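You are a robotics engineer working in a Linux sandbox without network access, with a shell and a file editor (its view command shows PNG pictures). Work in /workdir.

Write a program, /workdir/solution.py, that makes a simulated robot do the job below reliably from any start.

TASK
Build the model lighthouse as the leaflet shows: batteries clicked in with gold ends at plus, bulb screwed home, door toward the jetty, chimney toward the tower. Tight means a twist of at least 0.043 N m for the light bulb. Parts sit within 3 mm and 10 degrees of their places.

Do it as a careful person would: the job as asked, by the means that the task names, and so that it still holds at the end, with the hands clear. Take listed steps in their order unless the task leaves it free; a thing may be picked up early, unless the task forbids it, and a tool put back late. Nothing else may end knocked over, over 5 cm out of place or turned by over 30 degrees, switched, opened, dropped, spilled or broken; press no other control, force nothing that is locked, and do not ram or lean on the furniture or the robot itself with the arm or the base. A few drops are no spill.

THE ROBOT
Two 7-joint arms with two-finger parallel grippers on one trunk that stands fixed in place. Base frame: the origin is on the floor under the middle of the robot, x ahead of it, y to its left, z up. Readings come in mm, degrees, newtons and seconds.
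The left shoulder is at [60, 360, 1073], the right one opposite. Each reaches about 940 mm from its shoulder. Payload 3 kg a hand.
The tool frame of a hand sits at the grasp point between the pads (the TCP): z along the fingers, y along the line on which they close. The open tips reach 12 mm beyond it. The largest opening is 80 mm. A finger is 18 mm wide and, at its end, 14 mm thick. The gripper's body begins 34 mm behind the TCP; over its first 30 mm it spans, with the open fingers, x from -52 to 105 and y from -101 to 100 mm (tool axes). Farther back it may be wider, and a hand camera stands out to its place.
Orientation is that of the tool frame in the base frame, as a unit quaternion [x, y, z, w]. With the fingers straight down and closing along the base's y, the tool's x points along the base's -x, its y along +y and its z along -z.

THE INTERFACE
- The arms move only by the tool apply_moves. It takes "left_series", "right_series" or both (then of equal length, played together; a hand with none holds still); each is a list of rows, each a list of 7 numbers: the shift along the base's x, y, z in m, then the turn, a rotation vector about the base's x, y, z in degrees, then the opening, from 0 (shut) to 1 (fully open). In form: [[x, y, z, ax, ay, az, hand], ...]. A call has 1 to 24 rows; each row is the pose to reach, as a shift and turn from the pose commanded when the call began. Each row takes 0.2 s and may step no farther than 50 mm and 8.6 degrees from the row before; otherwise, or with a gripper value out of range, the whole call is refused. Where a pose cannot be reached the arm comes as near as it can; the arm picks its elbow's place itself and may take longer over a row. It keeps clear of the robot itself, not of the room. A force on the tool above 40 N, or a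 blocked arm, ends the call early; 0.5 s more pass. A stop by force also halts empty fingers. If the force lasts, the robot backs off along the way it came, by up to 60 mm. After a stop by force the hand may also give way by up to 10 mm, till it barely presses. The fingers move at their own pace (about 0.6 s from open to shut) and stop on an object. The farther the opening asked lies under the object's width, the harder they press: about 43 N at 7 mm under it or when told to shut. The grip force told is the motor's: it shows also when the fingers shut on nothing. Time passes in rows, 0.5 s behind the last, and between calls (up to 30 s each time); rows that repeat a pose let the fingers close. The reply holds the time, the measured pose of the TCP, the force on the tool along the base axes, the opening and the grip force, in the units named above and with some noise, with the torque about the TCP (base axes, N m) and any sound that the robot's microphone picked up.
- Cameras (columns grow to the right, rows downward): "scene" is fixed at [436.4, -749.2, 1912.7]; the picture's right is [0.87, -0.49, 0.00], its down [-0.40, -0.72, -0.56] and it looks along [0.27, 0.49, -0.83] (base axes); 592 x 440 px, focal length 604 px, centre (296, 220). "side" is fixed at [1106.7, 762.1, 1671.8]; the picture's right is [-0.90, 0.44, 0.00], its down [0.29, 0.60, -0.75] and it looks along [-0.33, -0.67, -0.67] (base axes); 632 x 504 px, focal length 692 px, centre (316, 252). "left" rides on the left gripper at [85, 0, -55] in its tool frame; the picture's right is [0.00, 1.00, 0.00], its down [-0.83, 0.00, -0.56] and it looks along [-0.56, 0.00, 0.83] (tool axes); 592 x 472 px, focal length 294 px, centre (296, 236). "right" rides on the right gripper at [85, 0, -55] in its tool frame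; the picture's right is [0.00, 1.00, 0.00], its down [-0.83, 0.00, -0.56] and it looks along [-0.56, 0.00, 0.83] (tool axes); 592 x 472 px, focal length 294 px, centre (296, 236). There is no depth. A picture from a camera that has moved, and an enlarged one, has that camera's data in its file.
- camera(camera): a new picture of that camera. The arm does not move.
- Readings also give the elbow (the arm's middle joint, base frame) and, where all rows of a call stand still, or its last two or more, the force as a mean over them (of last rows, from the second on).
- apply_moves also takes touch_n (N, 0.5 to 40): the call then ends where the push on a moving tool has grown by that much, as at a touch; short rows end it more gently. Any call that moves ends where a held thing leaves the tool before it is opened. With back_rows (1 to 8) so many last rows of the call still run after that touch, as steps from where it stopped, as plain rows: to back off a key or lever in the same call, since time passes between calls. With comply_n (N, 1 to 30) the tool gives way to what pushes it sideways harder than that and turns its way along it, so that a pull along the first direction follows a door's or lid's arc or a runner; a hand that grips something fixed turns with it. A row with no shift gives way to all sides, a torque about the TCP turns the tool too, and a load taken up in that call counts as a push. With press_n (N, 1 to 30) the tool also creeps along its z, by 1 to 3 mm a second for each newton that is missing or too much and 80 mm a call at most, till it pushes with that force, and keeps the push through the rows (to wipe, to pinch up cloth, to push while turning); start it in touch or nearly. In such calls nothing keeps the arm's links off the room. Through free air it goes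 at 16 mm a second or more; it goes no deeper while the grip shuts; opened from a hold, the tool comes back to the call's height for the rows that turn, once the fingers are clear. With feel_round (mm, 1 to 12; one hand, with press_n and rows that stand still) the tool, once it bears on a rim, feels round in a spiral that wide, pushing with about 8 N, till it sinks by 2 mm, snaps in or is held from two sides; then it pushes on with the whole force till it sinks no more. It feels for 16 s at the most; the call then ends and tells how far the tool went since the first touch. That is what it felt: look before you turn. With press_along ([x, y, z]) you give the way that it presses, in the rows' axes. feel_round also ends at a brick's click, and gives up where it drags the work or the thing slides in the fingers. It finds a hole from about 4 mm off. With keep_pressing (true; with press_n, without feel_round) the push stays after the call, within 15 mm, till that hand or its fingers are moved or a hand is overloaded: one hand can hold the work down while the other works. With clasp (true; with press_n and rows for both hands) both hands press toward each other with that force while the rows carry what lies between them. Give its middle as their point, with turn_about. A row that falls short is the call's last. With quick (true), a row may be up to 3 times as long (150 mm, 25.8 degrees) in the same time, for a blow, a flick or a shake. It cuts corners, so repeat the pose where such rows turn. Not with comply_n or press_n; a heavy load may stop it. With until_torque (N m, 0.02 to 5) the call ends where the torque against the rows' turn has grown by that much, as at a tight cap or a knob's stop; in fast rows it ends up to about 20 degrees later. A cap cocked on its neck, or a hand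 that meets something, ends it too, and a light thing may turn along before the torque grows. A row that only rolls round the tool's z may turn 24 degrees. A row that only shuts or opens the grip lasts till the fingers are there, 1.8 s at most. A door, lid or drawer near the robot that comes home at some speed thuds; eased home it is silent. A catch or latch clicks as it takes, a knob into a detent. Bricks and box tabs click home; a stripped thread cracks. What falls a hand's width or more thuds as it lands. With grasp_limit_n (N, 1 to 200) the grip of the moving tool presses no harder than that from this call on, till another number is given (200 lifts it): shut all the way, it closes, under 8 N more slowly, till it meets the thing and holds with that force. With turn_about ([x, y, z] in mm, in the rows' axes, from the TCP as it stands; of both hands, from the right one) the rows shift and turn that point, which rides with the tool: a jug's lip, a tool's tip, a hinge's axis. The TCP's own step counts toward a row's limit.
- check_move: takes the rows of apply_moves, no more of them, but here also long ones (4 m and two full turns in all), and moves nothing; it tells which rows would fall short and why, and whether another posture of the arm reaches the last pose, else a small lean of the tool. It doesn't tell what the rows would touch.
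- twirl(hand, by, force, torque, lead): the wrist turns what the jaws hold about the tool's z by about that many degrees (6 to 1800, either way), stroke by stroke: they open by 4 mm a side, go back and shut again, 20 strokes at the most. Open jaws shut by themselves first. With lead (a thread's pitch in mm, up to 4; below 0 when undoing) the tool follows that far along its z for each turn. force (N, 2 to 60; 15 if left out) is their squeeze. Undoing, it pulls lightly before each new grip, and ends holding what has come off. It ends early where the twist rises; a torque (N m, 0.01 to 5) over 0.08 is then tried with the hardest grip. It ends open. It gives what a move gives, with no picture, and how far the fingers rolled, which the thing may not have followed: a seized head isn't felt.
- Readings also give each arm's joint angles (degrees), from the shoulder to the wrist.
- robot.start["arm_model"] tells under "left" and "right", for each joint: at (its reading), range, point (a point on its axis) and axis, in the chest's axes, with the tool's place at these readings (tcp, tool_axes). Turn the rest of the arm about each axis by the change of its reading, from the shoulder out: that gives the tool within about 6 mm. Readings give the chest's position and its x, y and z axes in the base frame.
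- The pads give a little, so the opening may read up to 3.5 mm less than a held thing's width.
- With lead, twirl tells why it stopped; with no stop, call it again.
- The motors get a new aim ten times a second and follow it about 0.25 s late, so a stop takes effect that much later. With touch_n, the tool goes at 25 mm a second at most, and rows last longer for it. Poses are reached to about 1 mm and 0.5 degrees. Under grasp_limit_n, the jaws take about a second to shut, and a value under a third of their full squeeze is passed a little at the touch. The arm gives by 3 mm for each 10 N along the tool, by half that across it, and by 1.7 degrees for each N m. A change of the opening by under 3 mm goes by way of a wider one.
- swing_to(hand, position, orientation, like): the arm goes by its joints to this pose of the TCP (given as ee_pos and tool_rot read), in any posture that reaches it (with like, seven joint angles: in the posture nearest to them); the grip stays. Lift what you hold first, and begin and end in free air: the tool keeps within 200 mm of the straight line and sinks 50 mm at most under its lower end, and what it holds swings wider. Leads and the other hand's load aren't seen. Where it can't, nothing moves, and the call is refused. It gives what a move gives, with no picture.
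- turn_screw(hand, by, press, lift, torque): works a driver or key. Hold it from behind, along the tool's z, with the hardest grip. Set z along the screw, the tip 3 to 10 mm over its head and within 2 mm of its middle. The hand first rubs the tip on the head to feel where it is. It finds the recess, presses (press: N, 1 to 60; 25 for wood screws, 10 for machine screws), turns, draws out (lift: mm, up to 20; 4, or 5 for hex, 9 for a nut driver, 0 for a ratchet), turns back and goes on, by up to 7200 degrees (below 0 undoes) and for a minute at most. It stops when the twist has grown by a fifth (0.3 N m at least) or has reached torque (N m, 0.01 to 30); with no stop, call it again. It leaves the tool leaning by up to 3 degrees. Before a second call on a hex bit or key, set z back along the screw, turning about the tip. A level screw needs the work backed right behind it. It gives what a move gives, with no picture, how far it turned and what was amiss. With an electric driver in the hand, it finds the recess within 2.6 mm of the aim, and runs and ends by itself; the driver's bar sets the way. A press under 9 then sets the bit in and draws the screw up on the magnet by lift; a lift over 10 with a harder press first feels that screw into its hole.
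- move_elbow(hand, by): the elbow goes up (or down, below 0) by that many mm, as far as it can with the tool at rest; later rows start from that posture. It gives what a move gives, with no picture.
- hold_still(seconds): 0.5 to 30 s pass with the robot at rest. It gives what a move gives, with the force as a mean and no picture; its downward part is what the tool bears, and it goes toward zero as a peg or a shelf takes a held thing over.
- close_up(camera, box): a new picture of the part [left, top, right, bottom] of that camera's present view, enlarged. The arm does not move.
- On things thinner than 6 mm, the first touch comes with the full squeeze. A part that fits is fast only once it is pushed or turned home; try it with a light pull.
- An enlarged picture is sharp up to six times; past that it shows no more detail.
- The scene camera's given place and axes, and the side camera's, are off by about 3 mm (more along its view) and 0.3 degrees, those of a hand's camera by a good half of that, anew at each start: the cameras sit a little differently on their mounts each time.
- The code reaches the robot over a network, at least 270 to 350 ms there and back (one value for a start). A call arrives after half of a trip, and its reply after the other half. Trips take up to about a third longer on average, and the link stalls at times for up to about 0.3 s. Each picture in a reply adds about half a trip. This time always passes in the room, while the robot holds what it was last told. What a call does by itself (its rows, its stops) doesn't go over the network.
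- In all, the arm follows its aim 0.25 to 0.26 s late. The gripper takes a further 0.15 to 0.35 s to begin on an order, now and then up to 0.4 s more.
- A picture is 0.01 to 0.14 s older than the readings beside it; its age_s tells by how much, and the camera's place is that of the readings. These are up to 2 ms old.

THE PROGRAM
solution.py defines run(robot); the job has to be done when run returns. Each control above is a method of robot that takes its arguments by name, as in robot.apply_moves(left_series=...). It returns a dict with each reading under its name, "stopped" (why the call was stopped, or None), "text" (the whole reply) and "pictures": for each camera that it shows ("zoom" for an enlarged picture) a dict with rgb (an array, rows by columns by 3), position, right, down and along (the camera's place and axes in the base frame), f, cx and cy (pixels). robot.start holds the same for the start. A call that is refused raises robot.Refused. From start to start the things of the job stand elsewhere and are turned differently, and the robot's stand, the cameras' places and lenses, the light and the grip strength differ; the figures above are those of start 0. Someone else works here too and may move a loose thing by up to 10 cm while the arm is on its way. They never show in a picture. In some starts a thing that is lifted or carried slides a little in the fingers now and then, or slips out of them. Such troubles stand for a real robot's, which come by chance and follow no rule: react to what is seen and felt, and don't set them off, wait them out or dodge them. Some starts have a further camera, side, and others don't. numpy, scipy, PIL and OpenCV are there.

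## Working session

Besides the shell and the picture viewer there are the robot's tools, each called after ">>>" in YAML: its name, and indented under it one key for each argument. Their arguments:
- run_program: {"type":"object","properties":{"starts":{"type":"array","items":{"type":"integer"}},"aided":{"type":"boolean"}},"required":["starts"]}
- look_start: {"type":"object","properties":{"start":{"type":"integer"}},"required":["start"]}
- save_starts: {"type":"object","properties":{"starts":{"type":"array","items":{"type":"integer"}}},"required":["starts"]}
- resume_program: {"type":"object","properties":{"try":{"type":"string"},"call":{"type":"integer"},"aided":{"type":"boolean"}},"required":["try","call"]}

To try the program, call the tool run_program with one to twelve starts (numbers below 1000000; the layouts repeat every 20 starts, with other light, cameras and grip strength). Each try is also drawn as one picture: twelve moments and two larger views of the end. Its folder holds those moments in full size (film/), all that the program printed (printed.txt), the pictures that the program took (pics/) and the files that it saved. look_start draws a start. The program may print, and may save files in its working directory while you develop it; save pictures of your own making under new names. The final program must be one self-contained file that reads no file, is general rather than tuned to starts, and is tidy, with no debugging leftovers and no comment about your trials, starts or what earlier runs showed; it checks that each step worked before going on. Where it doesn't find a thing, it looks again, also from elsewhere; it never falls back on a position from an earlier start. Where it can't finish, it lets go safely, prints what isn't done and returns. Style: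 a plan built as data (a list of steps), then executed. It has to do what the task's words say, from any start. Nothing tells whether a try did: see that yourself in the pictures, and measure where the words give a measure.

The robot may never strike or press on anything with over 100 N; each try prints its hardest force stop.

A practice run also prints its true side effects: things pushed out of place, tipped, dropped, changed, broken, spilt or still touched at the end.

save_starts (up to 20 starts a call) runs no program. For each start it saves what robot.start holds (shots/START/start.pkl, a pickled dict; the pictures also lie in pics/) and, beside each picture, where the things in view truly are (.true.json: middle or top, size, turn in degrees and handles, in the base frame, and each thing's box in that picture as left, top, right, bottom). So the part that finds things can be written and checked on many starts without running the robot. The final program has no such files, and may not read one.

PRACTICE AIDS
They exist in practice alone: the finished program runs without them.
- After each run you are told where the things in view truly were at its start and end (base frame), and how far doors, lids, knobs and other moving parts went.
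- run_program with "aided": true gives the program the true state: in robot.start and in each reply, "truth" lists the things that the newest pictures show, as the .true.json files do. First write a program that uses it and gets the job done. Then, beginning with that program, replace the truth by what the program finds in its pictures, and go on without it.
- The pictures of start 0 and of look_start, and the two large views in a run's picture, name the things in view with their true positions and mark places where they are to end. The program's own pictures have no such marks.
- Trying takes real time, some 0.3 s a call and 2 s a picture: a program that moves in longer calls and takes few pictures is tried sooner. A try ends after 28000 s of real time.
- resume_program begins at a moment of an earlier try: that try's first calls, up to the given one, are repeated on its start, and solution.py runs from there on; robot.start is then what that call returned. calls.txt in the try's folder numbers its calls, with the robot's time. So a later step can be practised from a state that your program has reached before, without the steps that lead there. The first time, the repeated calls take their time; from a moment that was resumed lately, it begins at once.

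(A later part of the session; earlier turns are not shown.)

View /workdir/v/a.png

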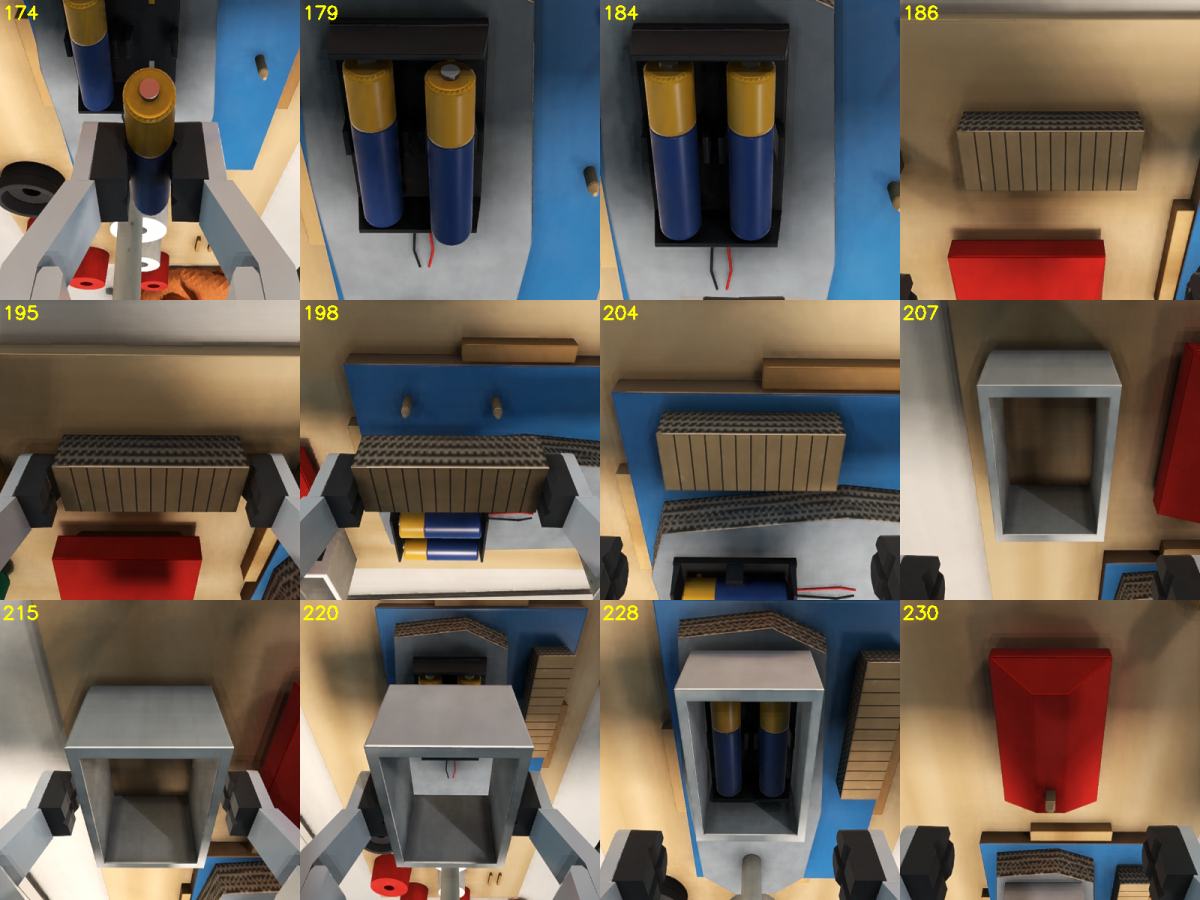

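>>> run_program:
  starts: [7212,7313,7414,7515,7616,7717,7818,7919]
  aided: false

```text
start 7212: the program ran to its end; ended at 1268 s after 510 calls; force stops 0; side effects: none; picture: runs/039_start7212/film.png
truly, at the start (base frame, mm): cottage middle [845.0, -290.0, 764.0], turned -90.0 degrees; cottage roof middle [755.0, -292.0, 768.0], turned -90.0 degrees; chimney middle [687.0, -355.0, 761.0], turned -90.0 degrees; jetty middle [683.0, -280.0, 754.0], turned -90.0 degrees; widest tower drum middle [850.0, 95.0, 760.0], turned -90.0 degrees; wide tower drum middle [760.0, 30.0, 760.0], turned -90.0 degrees; middling tower drum middle [825.0, 170.0, 760.0], turned -90.0 degrees; narrow tower drum middle [760.0, 108.0, 760.0], turned -90.0 degrees; narrowest tower drum middle [747.0, 175.0, 760.0], turned -90.0 degrees; gallery middle [850.0, 8.0, 755.0], turned -90.0 degrees; lantern middle [840.0, -390.0, 765.0], turned -90.0 degrees; lantern dome middle [765.0, -392.0, 766.0], turned -90.0 degrees; battery middle [690.0, 130.0, 756.0], turned -90.0 degrees; battery middle [690.0, 40.0, 756.0], turned -90.0 degrees; light bulb middle [695.0, -415.0, 766.0], turned -90.0 degrees; model island middle [740.0, -120.0, 825.0], turned -90.0 degrees
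truly, at the end (base frame, mm): cottage middle [760.0, -163.0, 788.0], turned -90.0 degrees; cottage roof middle [759.0, -162.0, 818.0], turned -90.0 degrees; chimney middle [760.0, -144.0, 841.0], turned -90.0 degrees; jetty middle [690.0, -156.0, 763.0], turned -90.0 degrees; widest tower drum middle [760.0, -68.0, 784.0], turned -80.0 degrees; wide tower drum middle [760.0, -69.0, 808.0], turned -80.0 degrees; middling tower drum middle [760.0, -69.0, 832.0], turned -140.0 degrees; narrow tower drum middle [760.0, -68.0, 856.0], turned -171.0 degrees; narrowest tower drum middle [760.0, -68.0, 879.0], turned 158.0 degrees; gallery middle [760.0, -68.0, 899.0], turned -76.0 degrees; lantern middle [760.0, -68.0, 916.0], turned -20.0 degrees; lantern dome middle [759.0, -68.0, 945.0], turned 9.0 degrees; battery middle [747.0, -162.0, 782.0], turned -90.0 degrees; light bulb middle [760.0, -68.0, 909.0], turned 42.0 degrees; teal t-shirt middle [698.0, -555.0, 762.0]; orange t-shirt middle [717.0, 315.0, 765.0]
chimney, attempt 1: it isn't where it should be
The lighthouse is built.

start 7313: the program ran to its end; ended at 1663 s after 606 calls; force stops 0; side effects: none; picture: runs/039_start7313/film.png
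truly, at the start (base frame, mm): cottage middle [845.0, -290.0, 764.0], turned -90.0 degrees; cottage roof middle [755.0, -292.0, 768.0], turned -90.0 degrees; chimney middle [687.0, -355.0, 761.0], turned -90.0 degrees; jetty middle [683.0, -280.0, 754.0], turned -90.0 degrees; widest tower drum middle [850.0, 95.0, 760.0], turned -90.0 degrees; wide tower drum middle [760.0, 30.0, 760.0], turned -90.0 degrees; middling tower drum middle [825.0, 170.0, 760.0], turned -90.0 degrees; narrow tower drum middle [760.0, 108.0, 760.0], turned -90.0 degrees; narrowest tower drum middle [747.0, 175.0, 760.0], turned -90.0 degrees; gallery middle [850.0, 8.0, 755.0], turned -90.0 degrees; lantern middle [840.0, -390.0, 765.0], turned -90.0 degrees; lantern dome middle [765.0, -392.0, 766.0], turned -90.0 degrees; battery middle [690.0, 130.0, 756.0], turned -90.0 degrees; battery middle [690.0, 40.0, 756.0], turned -90.0 degrees; light bulb middle [695.0, -415.0, 766.0], turned -90.0 degrees; orange t-shirt middle [717.0, 315.0, 765.0]
truly, at the end (base frame, mm): cottage middle [760.0, -161.0, 788.0], turned -90.0 degrees; cottage roof middle [759.0, -162.0, 818.0], turned -90.0 degrees; chimney middle [759.0, -144.0, 841.0], turned -89.0 degrees; jetty middle [692.0, -154.0, 763.0], turned -90.0 degrees; widest tower drum middle [760.0, -68.0, 784.0], turned -71.0 degrees; wide tower drum middle [760.0, -69.0, 808.0], turned -80.0 degrees; middling tower drum middle [761.0, -68.0, 832.0], turned -141.0 degrees; narrow tower drum middle [761.0, -68.0, 856.0], turned -171.0 degrees; narrowest tower drum middle [815.0, -22.0, 765.0], turned -41.0 degrees; gallery middle [854.0, 8.0, 755.0], turned -91.0 degrees; lantern middle [840.0, -390.0, 765.0], turned -90.0 degrees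; lantern dome middle [765.0, -392.0, 766.0], turned -90.0 degrees; battery middle [748.0, -162.0, 782.0], turned -90.0 degrees; battery middle [772.0, -162.0, 782.0], turned -90.0 degrees; light bulb middle [695.0, -415.0, 766.0], turned -90.0 degrees; teal t-shirt middle [698.0, -555.0, 762.0]
narrowest drum, attempt 1: the left arm stopped: stopped in row 15 (left hand): the held thing left the tool; the commanded pose is now the measured one
narrowest drum, attempt 2: the left arm stopped: stopped in row 22 (left hand): the held thing left the tool; the commanded pose is now the measured one
narrowest drum, attempt 3: no hand can take it from where it lies to its seat
narrowest drum, attempt 4: no hand can take it from where it lies to its seat
narrowest drum, attempt 5: no hand can take it from where it lies to its seat
narrowest drum, attempt 6: no hand can take it from where it lies to its seat
narrowest drum, attempt 7: no hand can take it from where it lies to its seat
narrowest drum, attempt 8: no hand can take it from where it lies to its seat
narrowest drum, attempt 9: no hand can take it from where it lies to its seat
narrowest drum, attempt 10: no hand can take it from where it lies to its seat
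Stopped: gave up on the narrowest drum
Not done: narrowest drum, gallery, bulb, lantern, dome

start 7414: the program ran to its end; ended at 1435 s after 568 calls; force stops 0; side effects: none; picture: runs/039_start7414/film.png
truly, at the start (base frame, mm): cottage middle [845.0, -290.0, 764.0], turned -90.0 degrees; cottage roof middle [755.0, -292.0, 768.0], turned -90.0 degrees; chimney middle [687.0, -355.0, 761.0], turned -90.0 degrees; jetty middle [683.0, -280.0, 754.0], turned -90.0 degrees; widest tower drum middle [850.0, 95.0, 760.0], turned -90.0 degrees; wide tower drum middle [760.0, 30.0, 760.0], turned -90.0 degrees; middling tower drum middle [825.0, 170.0, 760.0], turned -90.0 degrees; narrow tower drum middle [760.0, 108.0, 760.0], turned -90.0 degrees; narrowest tower drum middle [747.0, 175.0, 760.0], turned -90.0 degrees; gallery middle [850.0, 8.0, 755.0], turned -90.0 degrees; lantern middle [840.0, -390.0, 765.0], turned -90.0 degrees; lantern dome middle [765.0, -392.0, 766.0], turned -90.0 degrees; battery middle [690.0, 130.0, 756.0], turned -90.0 degrees; battery middle [690.0, 40.0, 756.0], turned -90.0 degrees; light bulb middle [695.0, -415.0, 766.0], turned -90.0 degrees; orange t-shirt middle [717.0, 315.0, 765.0]
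truly, at the end (base frame, mm): cottage middle [760.0, -163.0, 788.0], turned -90.0 degrees; cottage roof middle [760.0, -162.0, 818.0], turned -90.0 degrees; chimney middle [760.0, -144.0, 841.0], turned -90.0 degrees; jetty middle [691.0, -155.0, 763.0], turned -90.0 degrees; widest tower drum middle [761.0, -69.0, 784.0], turned -79.0 degrees; wide tower drum middle [761.0, -69.0, 808.0], turned -70.0 degrees; middling tower drum middle [761.0, -68.0, 832.0], turned -142.0 degrees; narrow tower drum middle [760.0, -68.0, 856.0], turned -173.0 degrees; narrowest tower drum middle [760.0, -69.0, 879.0], turned 147.0 degrees; gallery middle [761.0, -69.0, 899.0], turned -60.0 degrees; lantern middle [760.0, -68.0, 916.0], turned 15.0 degrees; lantern dome middle [760.0, -68.0, 945.0], turned 9.0 degrees; battery middle [772.0, -163.0, 782.0], turned -90.0 degrees; battery middle [748.0, -163.0, 782.0], turned -91.0 degrees; light bulb middle [760.0, -69.0, 909.0], turned 44.0 degrees; teal t-shirt middle [698.0, -555.0, 762.0]
battery, attempt 1: the right arm stopped: stopped in row 14 (right hand): the held thing left the tool; the commanded pose is now the measured one
lantern, attempt 1: the right arm stopped: stopped in row 21 (right hand): the held thing left the tool; the commanded pose is now the measured one
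The lighthouse is built.

start 7515: the program ran to its end; ended at 1268 s after 522 calls; force stops 0; side effects: none; picture: runs/039_start7515/film.png
truly, at the start (base frame, mm): cottage middle [845.0, -290.0, 764.0], turned -90.0 degrees; cottage roof middle [755.0, -292.0, 768.0], turned -90.0 degrees; chimney middle [687.0, -355.0, 761.0], turned -90.0 degrees; jetty middle [683.0, -280.0, 754.0], turned -90.0 degrees; widest tower drum middle [850.0, 95.0, 760.0], turned -90.0 degrees; wide tower drum middle [760.0, 30.0, 760.0], turned -90.0 degrees; middling tower drum middle [825.0, 170.0, 760.0], turned -90.0 degrees; narrow tower drum middle [760.0, 108.0, 760.0], turned -90.0 degrees; narrowest tower drum middle [747.0, 175.0, 760.0], turned -90.0 degrees; gallery middle [850.0, 8.0, 755.0], turned -90.0 degrees; lantern middle [840.0, -390.0, 765.0], turned -90.0 degrees; lantern dome middle [765.0, -392.0, 766.0], turned -90.0 degrees; battery middle [690.0, 130.0, 756.0], turned -90.0 degrees; battery middle [690.0, 40.0, 756.0], turned -90.0 degrees; light bulb middle [695.0, -415.0, 766.0], turned -90.0 degrees; model island middle [740.0, -120.0, 825.0], turned -90.0 degrees
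truly, at the end (base frame, mm): cottage middle [759.0, -162.0, 788.0], turned -91.0 degrees; cottage roof middle [760.0, -163.0, 818.0], turned -91.0 degrees; chimney middle [760.0, -145.0, 841.0], turned -91.0 degrees; jetty middle [690.0, -155.0, 763.0], turned -91.0 degrees; widest tower drum middle [760.0, -69.0, 784.0], turned -82.0 degrees; wide tower drum middle [760.0, -69.0, 808.0], turned -83.0 degrees; middling tower drum middle [760.0, -69.0, 832.0], turned -147.0 degrees; narrow tower drum middle [760.0, -69.0, 856.0], turned 177.0 degrees; narrowest tower drum middle [760.0, -69.0, 879.0], turned 46.0 degrees; gallery middle [760.0, -69.0, 899.0], turned -166.0 degrees; lantern middle [759.0, -68.0, 916.0], turned -20.0 degrees; lantern dome middle [759.0, -68.0, 945.0], turned 10.0 degrees; battery middle [747.0, -162.0, 782.0], turned -90.0 degrees; battery middle [771.0, -163.0, 782.0], turned -91.0 degrees; light bulb middle [761.0, -69.0, 909.0], turned 60.0 degrees; teal t-shirt middle [698.0, -555.0, 762.0]
battery, attempt 1: the fingers met something on their way down
roof, attempt 1: it isn't where it should be
The lighthouse is built.

start 7616: the program ran to its end; ended at 1248 s after 506 calls; force stops 0; side effects: none; picture: runs/039_start7616/film.png
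truly, at the start (base frame, mm): cottage middle [845.0, -290.0, 764.0], turned -90.0 degrees; cottage roof middle [755.0, -292.0, 768.0], turned -90.0 degrees; chimney middle [687.0, -355.0, 761.0], turned -90.0 degrees; jetty middle [683.0, -280.0, 754.0], turned -90.0 degrees; widest tower drum middle [850.0, 95.0, 760.0], turned -90.0 degrees; wide tower drum middle [760.0, 30.0, 760.0], turned -90.0 degrees; middling tower drum middle [825.0, 170.0, 760.0], turned -90.0 degrees; narrow tower drum middle [760.0, 108.0, 760.0], turned -90.0 degrees; narrowest tower drum middle [747.0, 175.0, 760.0], turned -90.0 degrees; gallery middle [850.0, 8.0, 755.0], turned -90.0 degrees; lantern middle [840.0, -390.0, 765.0], turned -90.0 degrees; lantern dome middle [765.0, -392.0, 766.0], turned -90.0 degrees; battery middle [690.0, 130.0, 756.0], turned -90.0 degrees; battery middle [690.0, 40.0, 756.0], turned -90.0 degrees; light bulb middle [695.0, -415.0, 766.0], turned -90.0 degrees; orange t-shirt middle [717.0, 315.0, 765.0]
truly, at the end (base frame, mm): cottage middle [760.0, -163.0, 788.0], turned -90.0 degrees; cottage roof middle [760.0, -162.0, 818.0], turned -90.0 degrees; chimney middle [760.0, -144.0, 841.0], turned -90.0 degrees; jetty middle [691.0, -155.0, 763.0], turned -90.0 degrees; widest tower drum middle [760.0, -68.0, 784.0], turned -80.0 degrees; wide tower drum middle [760.0, -68.0, 808.0], turned -80.0 degrees; middling tower drum middle [760.0, -68.0, 832.0], turned -141.0 degrees; narrow tower drum middle [760.0, -68.0, 856.0], turned -87.0 degrees; narrowest tower drum middle [760.0, -68.0, 879.0], turned 159.0 degrees; gallery middle [760.0, -68.0, 899.0], turned -76.0 degrees; lantern middle [760.0, -68.0, 916.0], turned -20.0 degrees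; lantern dome middle [760.0, -68.0, 945.0], turned 10.0 degrees; battery middle [748.0, -162.0, 782.0], turned -90.0 degrees; battery middle [772.0, -162.0, 782.0], turned -89.0 degrees; light bulb middle [760.0, -68.0, 909.0], turned 44.0 degrees; teal t-shirt middle [698.0, -555.0, 762.0]
narrow drum, attempt 1: it isn't where it should be
The lighthouse is built.

start 7717: the program ran to its end; ended at 1116 s after 440 calls; force stops 0; side effects: none; picture: runs/039_start7717/film.png
truly, at the start (base frame, mm): cottage middle [845.0, -290.0, 764.0], turned -90.0 degrees; cottage roof middle [755.0, -292.0, 768.0], turned -90.0 degrees; chimney middle [687.0, -355.0, 761.0], turned -90.0 degrees; jetty middle [683.0, -280.0, 754.0], turned -90.0 degrees; widest tower drum middle [850.0, 95.0, 760.0], turned -90.0 degrees; wide tower drum middle [760.0, 30.0, 760.0], turned -90.0 degrees; middling tower drum middle [825.0, 170.0, 760.0], turned -90.0 degrees; narrow tower drum middle [760.0, 108.0, 760.0], turned -90.0 degrees; narrowest tower drum middle [747.0, 175.0, 760.0], turned -90.0 degrees; gallery middle [850.0, 8.0, 755.0], turned -90.0 degrees; lantern middle [840.0, -390.0, 765.0], turned -90.0 degrees; lantern dome middle [765.0, -392.0, 766.0], turned -90.0 degrees; battery middle [690.0, 130.0, 756.0], turned -90.0 degrees; battery middle [690.0, 40.0, 756.0], turned -90.0 degrees; light bulb middle [695.0, -415.0, 766.0], turned -90.0 degrees; orange t-shirt middle [717.0, 315.0, 765.0]
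truly, at the end (base frame, mm): cottage middle [760.0, -163.0, 788.0], turned -91.0 degrees; cottage roof middle [761.0, -163.0, 818.0], turned -91.0 degrees; chimney middle [761.0, -145.0, 841.0], turned -91.0 degrees; jetty middle [691.0, -154.0, 763.0], turned -91.0 degrees; widest tower drum middle [761.0, -69.0, 784.0], turned -71.0 degrees; wide tower drum middle [761.0, -69.0, 808.0], turned -80.0 degrees; middling tower drum middle [761.0, -69.0, 832.0], turned -131.0 degrees; narrow tower drum middle [761.0, -69.0, 856.0], turned -161.0 degrees; narrowest tower drum middle [761.0, -68.0, 879.0], turned 170.0 degrees; gallery middle [761.0, -68.0, 899.0], turned -66.0 degrees; lantern middle [761.0, -69.0, 916.0], turned -20.0 degrees; lantern dome middle [760.0, -68.0, 945.0], turned 19.0 degrees; battery middle [747.0, -163.0, 782.0], turned -91.0 degrees; battery middle [771.0, -163.0, 782.0], turned -91.0 degrees; light bulb middle [761.0, -69.0, 909.0], turned 41.0 degrees; teal t-shirt middle [698.0, -555.0, 762.0]
The lighthouse is built.

start 7818: the program ran to its end; ended at 1250 s after 486 calls; force stops 0; side effects: none; picture: runs/039_start7818/film.png
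truly, at the start (base frame, mm): cottage middle [845.0, -290.0, 764.0], turned -90.0 degrees; cottage roof middle [755.0, -292.0, 768.0], turned -90.0 degrees; chimney middle [687.0, -355.0, 761.0], turned -90.0 degrees; jetty middle [683.0, -280.0, 754.0], turned -90.0 degrees; widest tower drum middle [850.0, 95.0, 760.0], turned -90.0 degrees; wide tower drum middle [760.0, 30.0, 760.0], turned -90.0 degrees; middling tower drum middle [825.0, 170.0, 760.0], turned -90.0 degrees; narrow tower drum middle [760.0, 108.0, 760.0], turned -90.0 degrees; narrowest tower drum middle [747.0, 175.0, 760.0], turned -90.0 degrees; gallery middle [850.0, 8.0, 755.0], turned -90.0 degrees; lantern middle [840.0, -390.0, 765.0], turned -90.0 degrees; lantern dome middle [765.0, -392.0, 766.0], turned -90.0 degrees; battery middle [690.0, 130.0, 756.0], turned -90.0 degrees; battery middle [690.0, 40.0, 756.0], turned -90.0 degrees; light bulb middle [695.0, -415.0, 766.0], turned -90.0 degrees; orange t-shirt middle [717.0, 315.0, 765.0]
truly, at the end (base frame, mm): cottage middle [760.0, -162.0, 788.0], turned -91.0 degrees; cottage roof middle [760.0, -162.0, 818.0], turned -91.0 degrees; chimney middle [760.0, -144.0, 841.0], turned -91.0 degrees; jetty middle [691.0, -155.0, 763.0], turned -91.0 degrees; widest tower drum middle [761.0, -68.0, 784.0], turned -81.0 degrees; wide tower drum middle [761.0, -68.0, 808.0], turned -80.0 degrees; middling tower drum middle [760.0, -68.0, 832.0], turned -141.0 degrees; narrow tower drum middle [761.0, -68.0, 856.0], turned -172.0 degrees; narrowest tower drum middle [761.0, -69.0, 879.0], turned 157.0 degrees; gallery middle [761.0, -68.0, 899.0], turned -72.0 degrees; lantern middle [760.0, -68.0, 916.0], turned -90.0 degrees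; lantern dome middle [760.0, -68.0, 945.0], turned 10.0 degrees; battery middle [771.0, -163.0, 782.0], turned -91.0 degrees; light bulb middle [761.0, -68.0, 909.0], turned 43.0 degrees; teal t-shirt middle [698.0, -555.0, 762.0]; orange t-shirt middle [717.0, 315.0, 765.0]
narrowest drum, attempt 1: the left arm stopped: stopped in row 10 (left hand): the held thing left the tool; the commanded pose is now the measured one
The lighthouse is built.

start 7919: the program ran to its end; ended at 1165 s after 481 calls; force stops 0; side effects: none; picture: runs/039_start7919/film.png
truly, at the start (base frame, mm): cottage middle [845.0, -290.0, 764.0], turned -90.0 degrees; cottage roof middle [755.0, -292.0, 768.0], turned -90.0 degrees; chimney middle [687.0, -355.0, 761.0], turned -90.0 degrees; jetty middle [683.0, -280.0, 754.0], turned -90.0 degrees; widest tower drum middle [850.0, 95.0, 760.0], turned -90.0 degrees; wide tower drum middle [760.0, 30.0, 760.0], turned -90.0 degrees; middling tower drum middle [825.0, 170.0, 760.0], turned -90.0 degrees; narrow tower drum middle [760.0, 108.0, 760.0], turned -90.0 degrees; narrowest tower drum middle [747.0, 175.0, 760.0], turned -90.0 degrees; gallery middle [850.0, 8.0, 755.0], turned -90.0 degrees; lantern middle [840.0, -390.0, 765.0], turned -90.0 degrees; lantern dome middle [765.0, -392.0, 766.0], turned -90.0 degrees; battery middle [690.0, 130.0, 756.0], turned -90.0 degrees; battery middle [690.0, 40.0, 756.0], turned -90.0 degrees; light bulb middle [695.0, -415.0, 766.0], turned -90.0 degrees; orange t-shirt middle [717.0, 315.0, 765.0]
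truly, at the end (base frame, mm): cottage middle [760.0, -163.0, 788.0], turned -91.0 degrees; cottage roof middle [761.0, -163.0, 818.0], turned -91.0 degrees; chimney middle [761.0, -145.0, 841.0], turned -91.0 degrees; jetty middle [690.0, -155.0, 763.0], turned -91.0 degrees; widest tower drum middle [760.0, -68.0, 784.0], turned -81.0 degrees; wide tower drum middle [761.0, -69.0, 808.0], turned -81.0 degrees; middling tower drum middle [760.0, -69.0, 832.0], turned -143.0 degrees; narrow tower drum middle [760.0, -69.0, 856.0], turned -171.0 degrees; narrowest tower drum middle [761.0, -69.0, 879.0], turned 155.0 degrees; gallery middle [760.0, -68.0, 899.0], turned -80.0 degrees; lantern middle [759.0, -69.0, 916.0], turned -19.0 degrees; lantern dome middle [760.0, -69.0, 945.0], turned 10.0 degrees; battery middle [771.0, -163.0, 782.0], turned -91.0 degrees; battery middle [748.0, -163.0, 782.0], turned -90.0 degrees; light bulb middle [761.0, -69.0, 909.0], turned 44.0 degrees; teal t-shirt middle [698.0, -555.0, 762.0]
The lighthouse is built.
```

```bash
cd /workdir && cp solution.py backup/solution_run039.py && grep -n twirl runs/039_start7515/calls.txt runs/039_start7616/calls.txt runs/039_start7717/calls.txt; sed -n '425,475p' runs/039_start7515/calls.txt | tr '\n' ';'; echo; tail -130 runs/039_start7313/calls.txt | tr '\n' ';'; echo; ls runs/039_start7313/pics | grep png | tail -90 | tr '\n' ' '; cat dev/hook.py; ls dev
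```

```text
runs/039_start7515/calls.txt:442:442 1099.8 s twirl
runs/039_start7616/calls.txt:422:422 1052.2 s twirl
runs/039_start7616/calls.txt:423:423 1073.3 s twirl
runs/039_start7717/calls.txt:354:354 917.3 s twirl
runs/039_start7717/calls.txt:355:355 938.4 s twirl
425 967.2 s close_up;426 972.9 s apply_moves;427 975.7 s apply_moves;428 981.3 s apply_moves;429 983.3 s apply_moves;430 983.6 s close_up;431 985.8 s apply_moves;432 987.2 s apply_moves;433 989.2 s apply_moves;434 989.5 s close_up;435 992.6 s apply_moves;436 1007.0 s apply_moves;437 1011.8 s apply_moves;438 1012.1 s close_up;439 1014.1 s apply_moves;440 1015.5 s apply_moves;441 1017.5 s apply_moves;442 1099.8 s twirl;443 1102.0 s apply_moves;444 1102.3 s close_up;445 1108.4 s apply_moves;446 1108.7 s close_up;447 1111.1 s apply_moves;448 1112.5 s apply_moves;449 1114.7 s apply_moves;450 1115.0 s close_up;451 1118.2 s apply_moves;452 1132.3 s apply_moves;453 1137.5 s apply_moves;454 1138.9 s apply_moves;455 1139.2 s close_up;456 1141.2 s apply_moves;457 1142.6 s apply_moves;458 1144.0 s apply_moves;459 1147.8 s apply_moves;460 1149.3 s apply_moves;461 1151.5 s apply_moves;462 1151.8 s close_up;463 1157.7 s apply_moves;464 1158.0 s close_up;465 1160.0 s apply_moves;466 1161.4 s apply_moves;467 1162.8 s apply_moves;468 1164.2 s apply_moves;469 1166.8 s apply_moves;470 1167.1 s close_up;471 1169.7 s apply_moves;472 1185.5 s apply_moves;473 1189.7 s apply_moves;474 1190.0 s close_up;475 1192.0 s apply_moves;
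477 1222.5 s close_up;478 1224.3 s close_up;479 1225.6 s close_up;480 1235.6 s apply_moves;481 1241.0 s apply_moves;482 1243.1 s apply_moves;483 1243.4 s close_up;484 1260.5 s apply_moves;485 1264.2 s apply_moves;486 1266.1 s apply_moves;487 1267.6 s apply_moves;488 1269.1 s apply_moves;489 1270.6 s apply_moves;490 1272.2 s apply_moves;491 1273.7 s apply_moves;492 1276.7 s apply_moves;493 1280.2 s apply_moves;494 1282.9 s apply_moves;495 1284.5 s apply_moves;496 1286.6 s apply_moves;497 1292.0 s apply_moves;498 1297.3 s apply_moves;499 1297.7 s close_up;500 1303.7 s apply_moves;501 1306.6 s apply_moves;502 1308.8 s swing_to;503 1313.8 s apply_moves;504 1314.2 s camera;505 1315.0 s close_up;506 1316.1 s close_up;507 1317.5 s close_up;508 1319.5 s close_up;509 1320.7 s close_up;510 1333.3 s apply_moves;511 1338.8 s apply_moves;512 1340.9 s apply_moves;513 1341.2 s close_up;514 1357.2 s apply_moves;515 1360.9 s apply_moves;516 1362.8 s apply_moves;517 1364.3 s apply_moves;518 1367.2 s apply_moves;519 1370.7 s apply_moves;520 1373.3 s apply_moves;521 1374.8 s apply_moves;522 1376.9 s apply_moves;523 1382.3 s apply_moves;524 1387.7 s apply_moves;525 1388.0 s close_up;526 1393.9 s apply_moves;527 1396.8 s apply_moves;528 1401.7 s apply_moves;529 1402.1 s camera;530 1403.0 s close_up;531 1404.1 s close_up;532 1405.4 s close_up;533 1407.3 s close_up;534 1408.6 s close_up;535 1409.7 s close_up;536 1420.4 s apply_moves;537 1425.8 s apply_moves;538 1427.9 s apply_moves;539 1428.2 s close_up;540 1447.1 s apply_moves;541 1450.8 s apply_moves;542 1452.5 s apply_moves;543 1454.0 s apply_moves;544 1455.6 s apply_moves;545 1457.1 s apply_moves;546 1458.6 s apply_moves;547 1460.1 s apply_moves;548 1463.0 s apply_moves;549 1466.5 s apply_moves;550 1469.2 s apply_moves;551 1470.7 s apply_moves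;552 1472.8 s apply_moves;553 1478.1 s apply_moves;554 1483.4 s apply_moves;555 1483.8 s close_up;556 1490.0 s apply_moves;557 1492.8 s apply_moves;558 1497.7 s apply_moves;559 1498.0 s camera;560 1498.8 s close_up;561 1499.9 s close_up;562 1501.4 s close_up;563 1503.6 s close_up;564 1504.6 s close_up;565 1517.3 s apply_moves;566 1520.2 s apply_moves;567 1520.6 s close_up;568 1537.9 s apply_moves;569 1540.0 s apply_moves;570 1545.5 s apply_moves;571 1548.3 s apply_moves;572 1550.0 s apply_moves;573 1551.5 s apply_moves;574 1553.0 s apply_moves;575 1555.8 s apply_moves;576 1559.4 s apply_moves;577 1562.1 s apply_moves;578 1563.8 s apply_moves;579 1565.9 s apply_moves;580 1571.2 s apply_moves;581 1576.5 s apply_moves;582 1576.9 s close_up;583 1583.0 s apply_moves;584 1585.8 s apply_moves;585 1590.8 s apply_moves;586 1591.1 s camera;587 1591.9 s close_up;588 1592.9 s close_up;589 1594.4 s close_up;590 1596.5 s close_up;591 1597.6 s close_up;592 1607.9 s apply_moves;593 1613.3 s apply_moves;594 1615.3 s apply_moves;595 1615.7 s close_up;596 1633.8 s apply_moves;597 1637.5 s apply_moves;598 1639.4 s apply_moves;599 1640.8 s apply_moves;600 1643.6 s apply_moves;601 1647.2 s apply_moves;602 1649.9 s apply_moves;603 1651.4 s apply_moves;604 1653.5 s apply_moves;605 1659.6 s apply_moves;606 1662.5 s apply_moves;
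342_zoom.png 345_zoom.png 351_zoom.png 353_zoom.png 362_zoom.png 366_zoom.png 373_zoom.png 375_zoom.png 383_zoom.png 387_zoom.png 395_zoom.png 397_zoom.png 401_zoom.png 409_zoom.png 413_right.png 414_zoom.png 415_zoom.png 416_zoom.png 417_zoom.png 418_zoom.png 419_zoom.png 422_zoom.png 425_zoom.png 429_zoom.png 436_zoom.png 440_right.png 441_zoom.png 442_zoom.png 444_zoom.png 445_zoom.png 446_zoom.png 450_zoom.png 465_zoom.png 470_right.png 471_zoom.png 472_zoom.png 473_zoom.png 474_zoom.png 475_zoom.png 476_zoom.png 481_zoom.png 498_zoom.png 502_right.png 503_zoom.png 504_zoom.png 505_zoom.png 506_zoom.png 507_zoom.png 512_zoom.png 525_zoom.png 531_right.png 532_zoom.png 533_zoom.png 534_zoom.png 535_zoom.png 536_zoom.png 540_zoom.png 557_zoom.png 562_right.png 563_zoom.png 564_zoom.png 565_zoom.png 566_zoom.png 567_zoom.png 571_zoom.png 584_zoom.png 588_right.png 589_zoom.png 590_zoom.png 591_zoom.png 592_zoom.png 593_zoom.png 594_zoom.png 598_zoom.png 615_zoom.png 619_right.png 620_zoom.png 621_zoom.png 622_zoom.png 623_zoom.png 624_zoom.png 627_zoom.png 643_zoom.png 647_right.png 648_zoom.png 649_zoom.png 650_zoom.png 651_zoom.png 652_zoom.png 656_zoom.png 

# ======== development logging
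import time as _time, pickle as _pickle, traceback as _tb, builtins as _bi
np.set_printoptions(precision=1, suppress=True, linewidth=200)
_L=open('log.txt','w'); _N=[0]; _T=[0.0]; _CALL=[0]
def _log(*a): _bi.print('%.0f/%d'%(_T[0],_CALL[0]),*a,file=_L,flush=True)
def print(*a): _log('PRINT',*a); _bi.print('%.0fs'%_T[0],*a)
_locate=locate
def locate(view,shape,guess,spread,axes=np.eye(4),*a,**k):
    kind=[x for x in KINDS+[ISLAND] if x.shape is shape][0]
    t=_time.process_time(); pose,q=_locate(view,shape,guess,spread,axes,*a,**k); _N[0]+=1
    im=np.ascontiguousarray(view.image[:,:,::-1]).astype(np.uint8)
    try:
        for u in view.outline(kind.shape,inv(view.pose)@pose)[1]: cv2.circle(im,tuple(np.round(u*16).astype(int).tolist()),14,(255,0,255),-1,cv2.LINE_AA,4)
    except Trouble: pass
    cv2.putText(im,'%d %s %.2f'%(_N[0],kind.name,q),(3,20),0,0.7,(0,255,255),2)
    cv2.imwrite('o%03d.jpg'%_N[0],im)
    import sys; f=sys._getframe(2)
    while f.f_code.co_name in('refine_widely','look','<listcomp>','<genexpr>','refine'): f=f.f_back
    who=f.f_code.co_name
    R=axes[:3,:3].T
    _log('  LOC',_N[0],who,kind.name,'q%.2f c%.2f'%(q,view.colouring(kind,pose)),pose[:3,3],'d',R@(apply(pose,kind.shape.middle)-apply(guess,kind.shape.middle)),R@turn_between(guess,pose),'%.1fs'%(_time.process_time()-t))
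    return pose,q
_note=Arm.note
def _n(self,reply):
    _note(self,reply); _T[0]=reply['time_s']
    ex=[l[:150] for l in reply['text'].split('\n') if l.strip() and not l.startswith(('left_','right_','chest','time_s','left joints a','right joints a'))]
    import sys; f=sys._getframe(1); names=[]
    while f and len(names)<4: names.append(f.f_code.co_name); f=f.f_back
    _log('    mv',self.side[0],'<'.join(n for n in names if n not in('play','go')),self.stance(self.pose),'F',reply[self.side+'_contact_force'],'w',self.width,'J',[round(j) for j in reply[self.side+'_joint angles']],*ex)
Arm.note=_n
_grip=Builder.grip
def _c(self,g):
    _log('PLAN',g.part.kind.name,g.arm.side,g.grip.width,'cost %.1f rise %.1f'%(g.cost,g.rise),g.arm.stance(g.pick@inv(g.hold)),g.arm.stance(g.place@inv(g.hold)),'seat' if g.rest is None else 'relay'); return _grip(self,g)
Builder.grip=_c
_cal=Builder.calibrate
def _k(self):
    _cal(self); P=self.site.island.pose; _log('CAL',P[:3,3],'%.2f'%heading(P[:,0]),[arm.lens[:3,3] for arm in self.arms])
Builder.calibrate=_k
_view=Arm.view; _V=[]
def _v(self,around=None,radius=0,screens=()):
    v=_view(self,around,radius,screens); _V.append((_N[0]+1,self.side,v.pose,v.f,v.centre,self.pose,self.width)); return v
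Arm.view=_v
_run=run
_TR={}
class _Spy:
    def __init__(s,r): s._r=r; s.start=r.start; s.Refused=r.Refused; s.n=0
    def __getattr__(s,name):
        def f(**k):
            r=getattr(s._r,name)(**k); s.n+=1; _CALL[0]=s.n
            for t in r.get('truth') or []:
                key=t['name']+('' if t['name']!='battery' else str(t['centre']))
                val=(t.get('centre'),t.get('yaw'),t.get('tilt'))
                if 'pictures' in r and r['pictures'] and _TR.get(key)!=val: _TR[key]=val; _log('  TRUE',t['name'],*val)
            return r
        return f
def run(robot):
    try: _run(_Spy(robot))
    except Exception: _log(_tb.format_exc()); raise
    finally: _pickle.dump(_V,open('views.pkl','wb')); _log('cpu %.0f'%_time.process_time())
_tri=triangulate
def triangulate(views,kind,guess,spread):
    pose,q=_tri(views,kind,guess,spread); off=inv(guess)@pose; ims=[]
    for view in views:
        im=np.ascontiguousarray(view.image[:,:,::-1]).astype(np.uint8)
        with suppress(Trouble):
            for u in view.outline(kind.shape,inv(view.pose)@pose)[1]: cv2.circle(im,tuple(np.round(u*16).astype(int).tolist()),14,(255,0,255),-1,cv2.LINE_AA,4)
        ims.append(cv2.resize(im,(400,320)))
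    _N[0]+=1; cv2.imwrite('o%03d.jpg'%_N[0],np.hstack(ims))
    _log('  TRI',_N[0],kind.name,len(views),'q%.2f'%q,pose[:3,3],'d',off[:3,3],turn_between(np.eye(4),off))
    return pose,q
base.py
c1.py
cal.pkl
cal3.py
cal4.py
cs.pkl
cs.py
cs2.py
cs3.py
cs4.py
dA.py
drop.py
e1.py
e2.py
e3.py
e4.py
e5.py
e6.py
e7.py
e8.py
hook.py
i1.py
knock.py
log.txt
m1.py
m2.py
m3.py
m4.py
m5.py
mc.py
mc2.py
o001.jpg
o002.jpg
o003.jpg
o004.jpg
o005.jpg
o006.jpg
o007.jpg
o008.jpg
o009.jpg
o010.jpg
o011.jpg
o012.jpg
p1.py
p2.py
p3.py
ph.py
qstats.py
r1.py
r2.py
r3.py
r4.py
replay.py
seatstats.py
slips.py
slips2.py
slips3.py
stop7.py
sub.py
t0.py
t1.py
t10.py
t2.py
t3.py
t4.py
t5.py
t6.py
t7.py
t8.py
t9.py
vis0.py
wb.py
```

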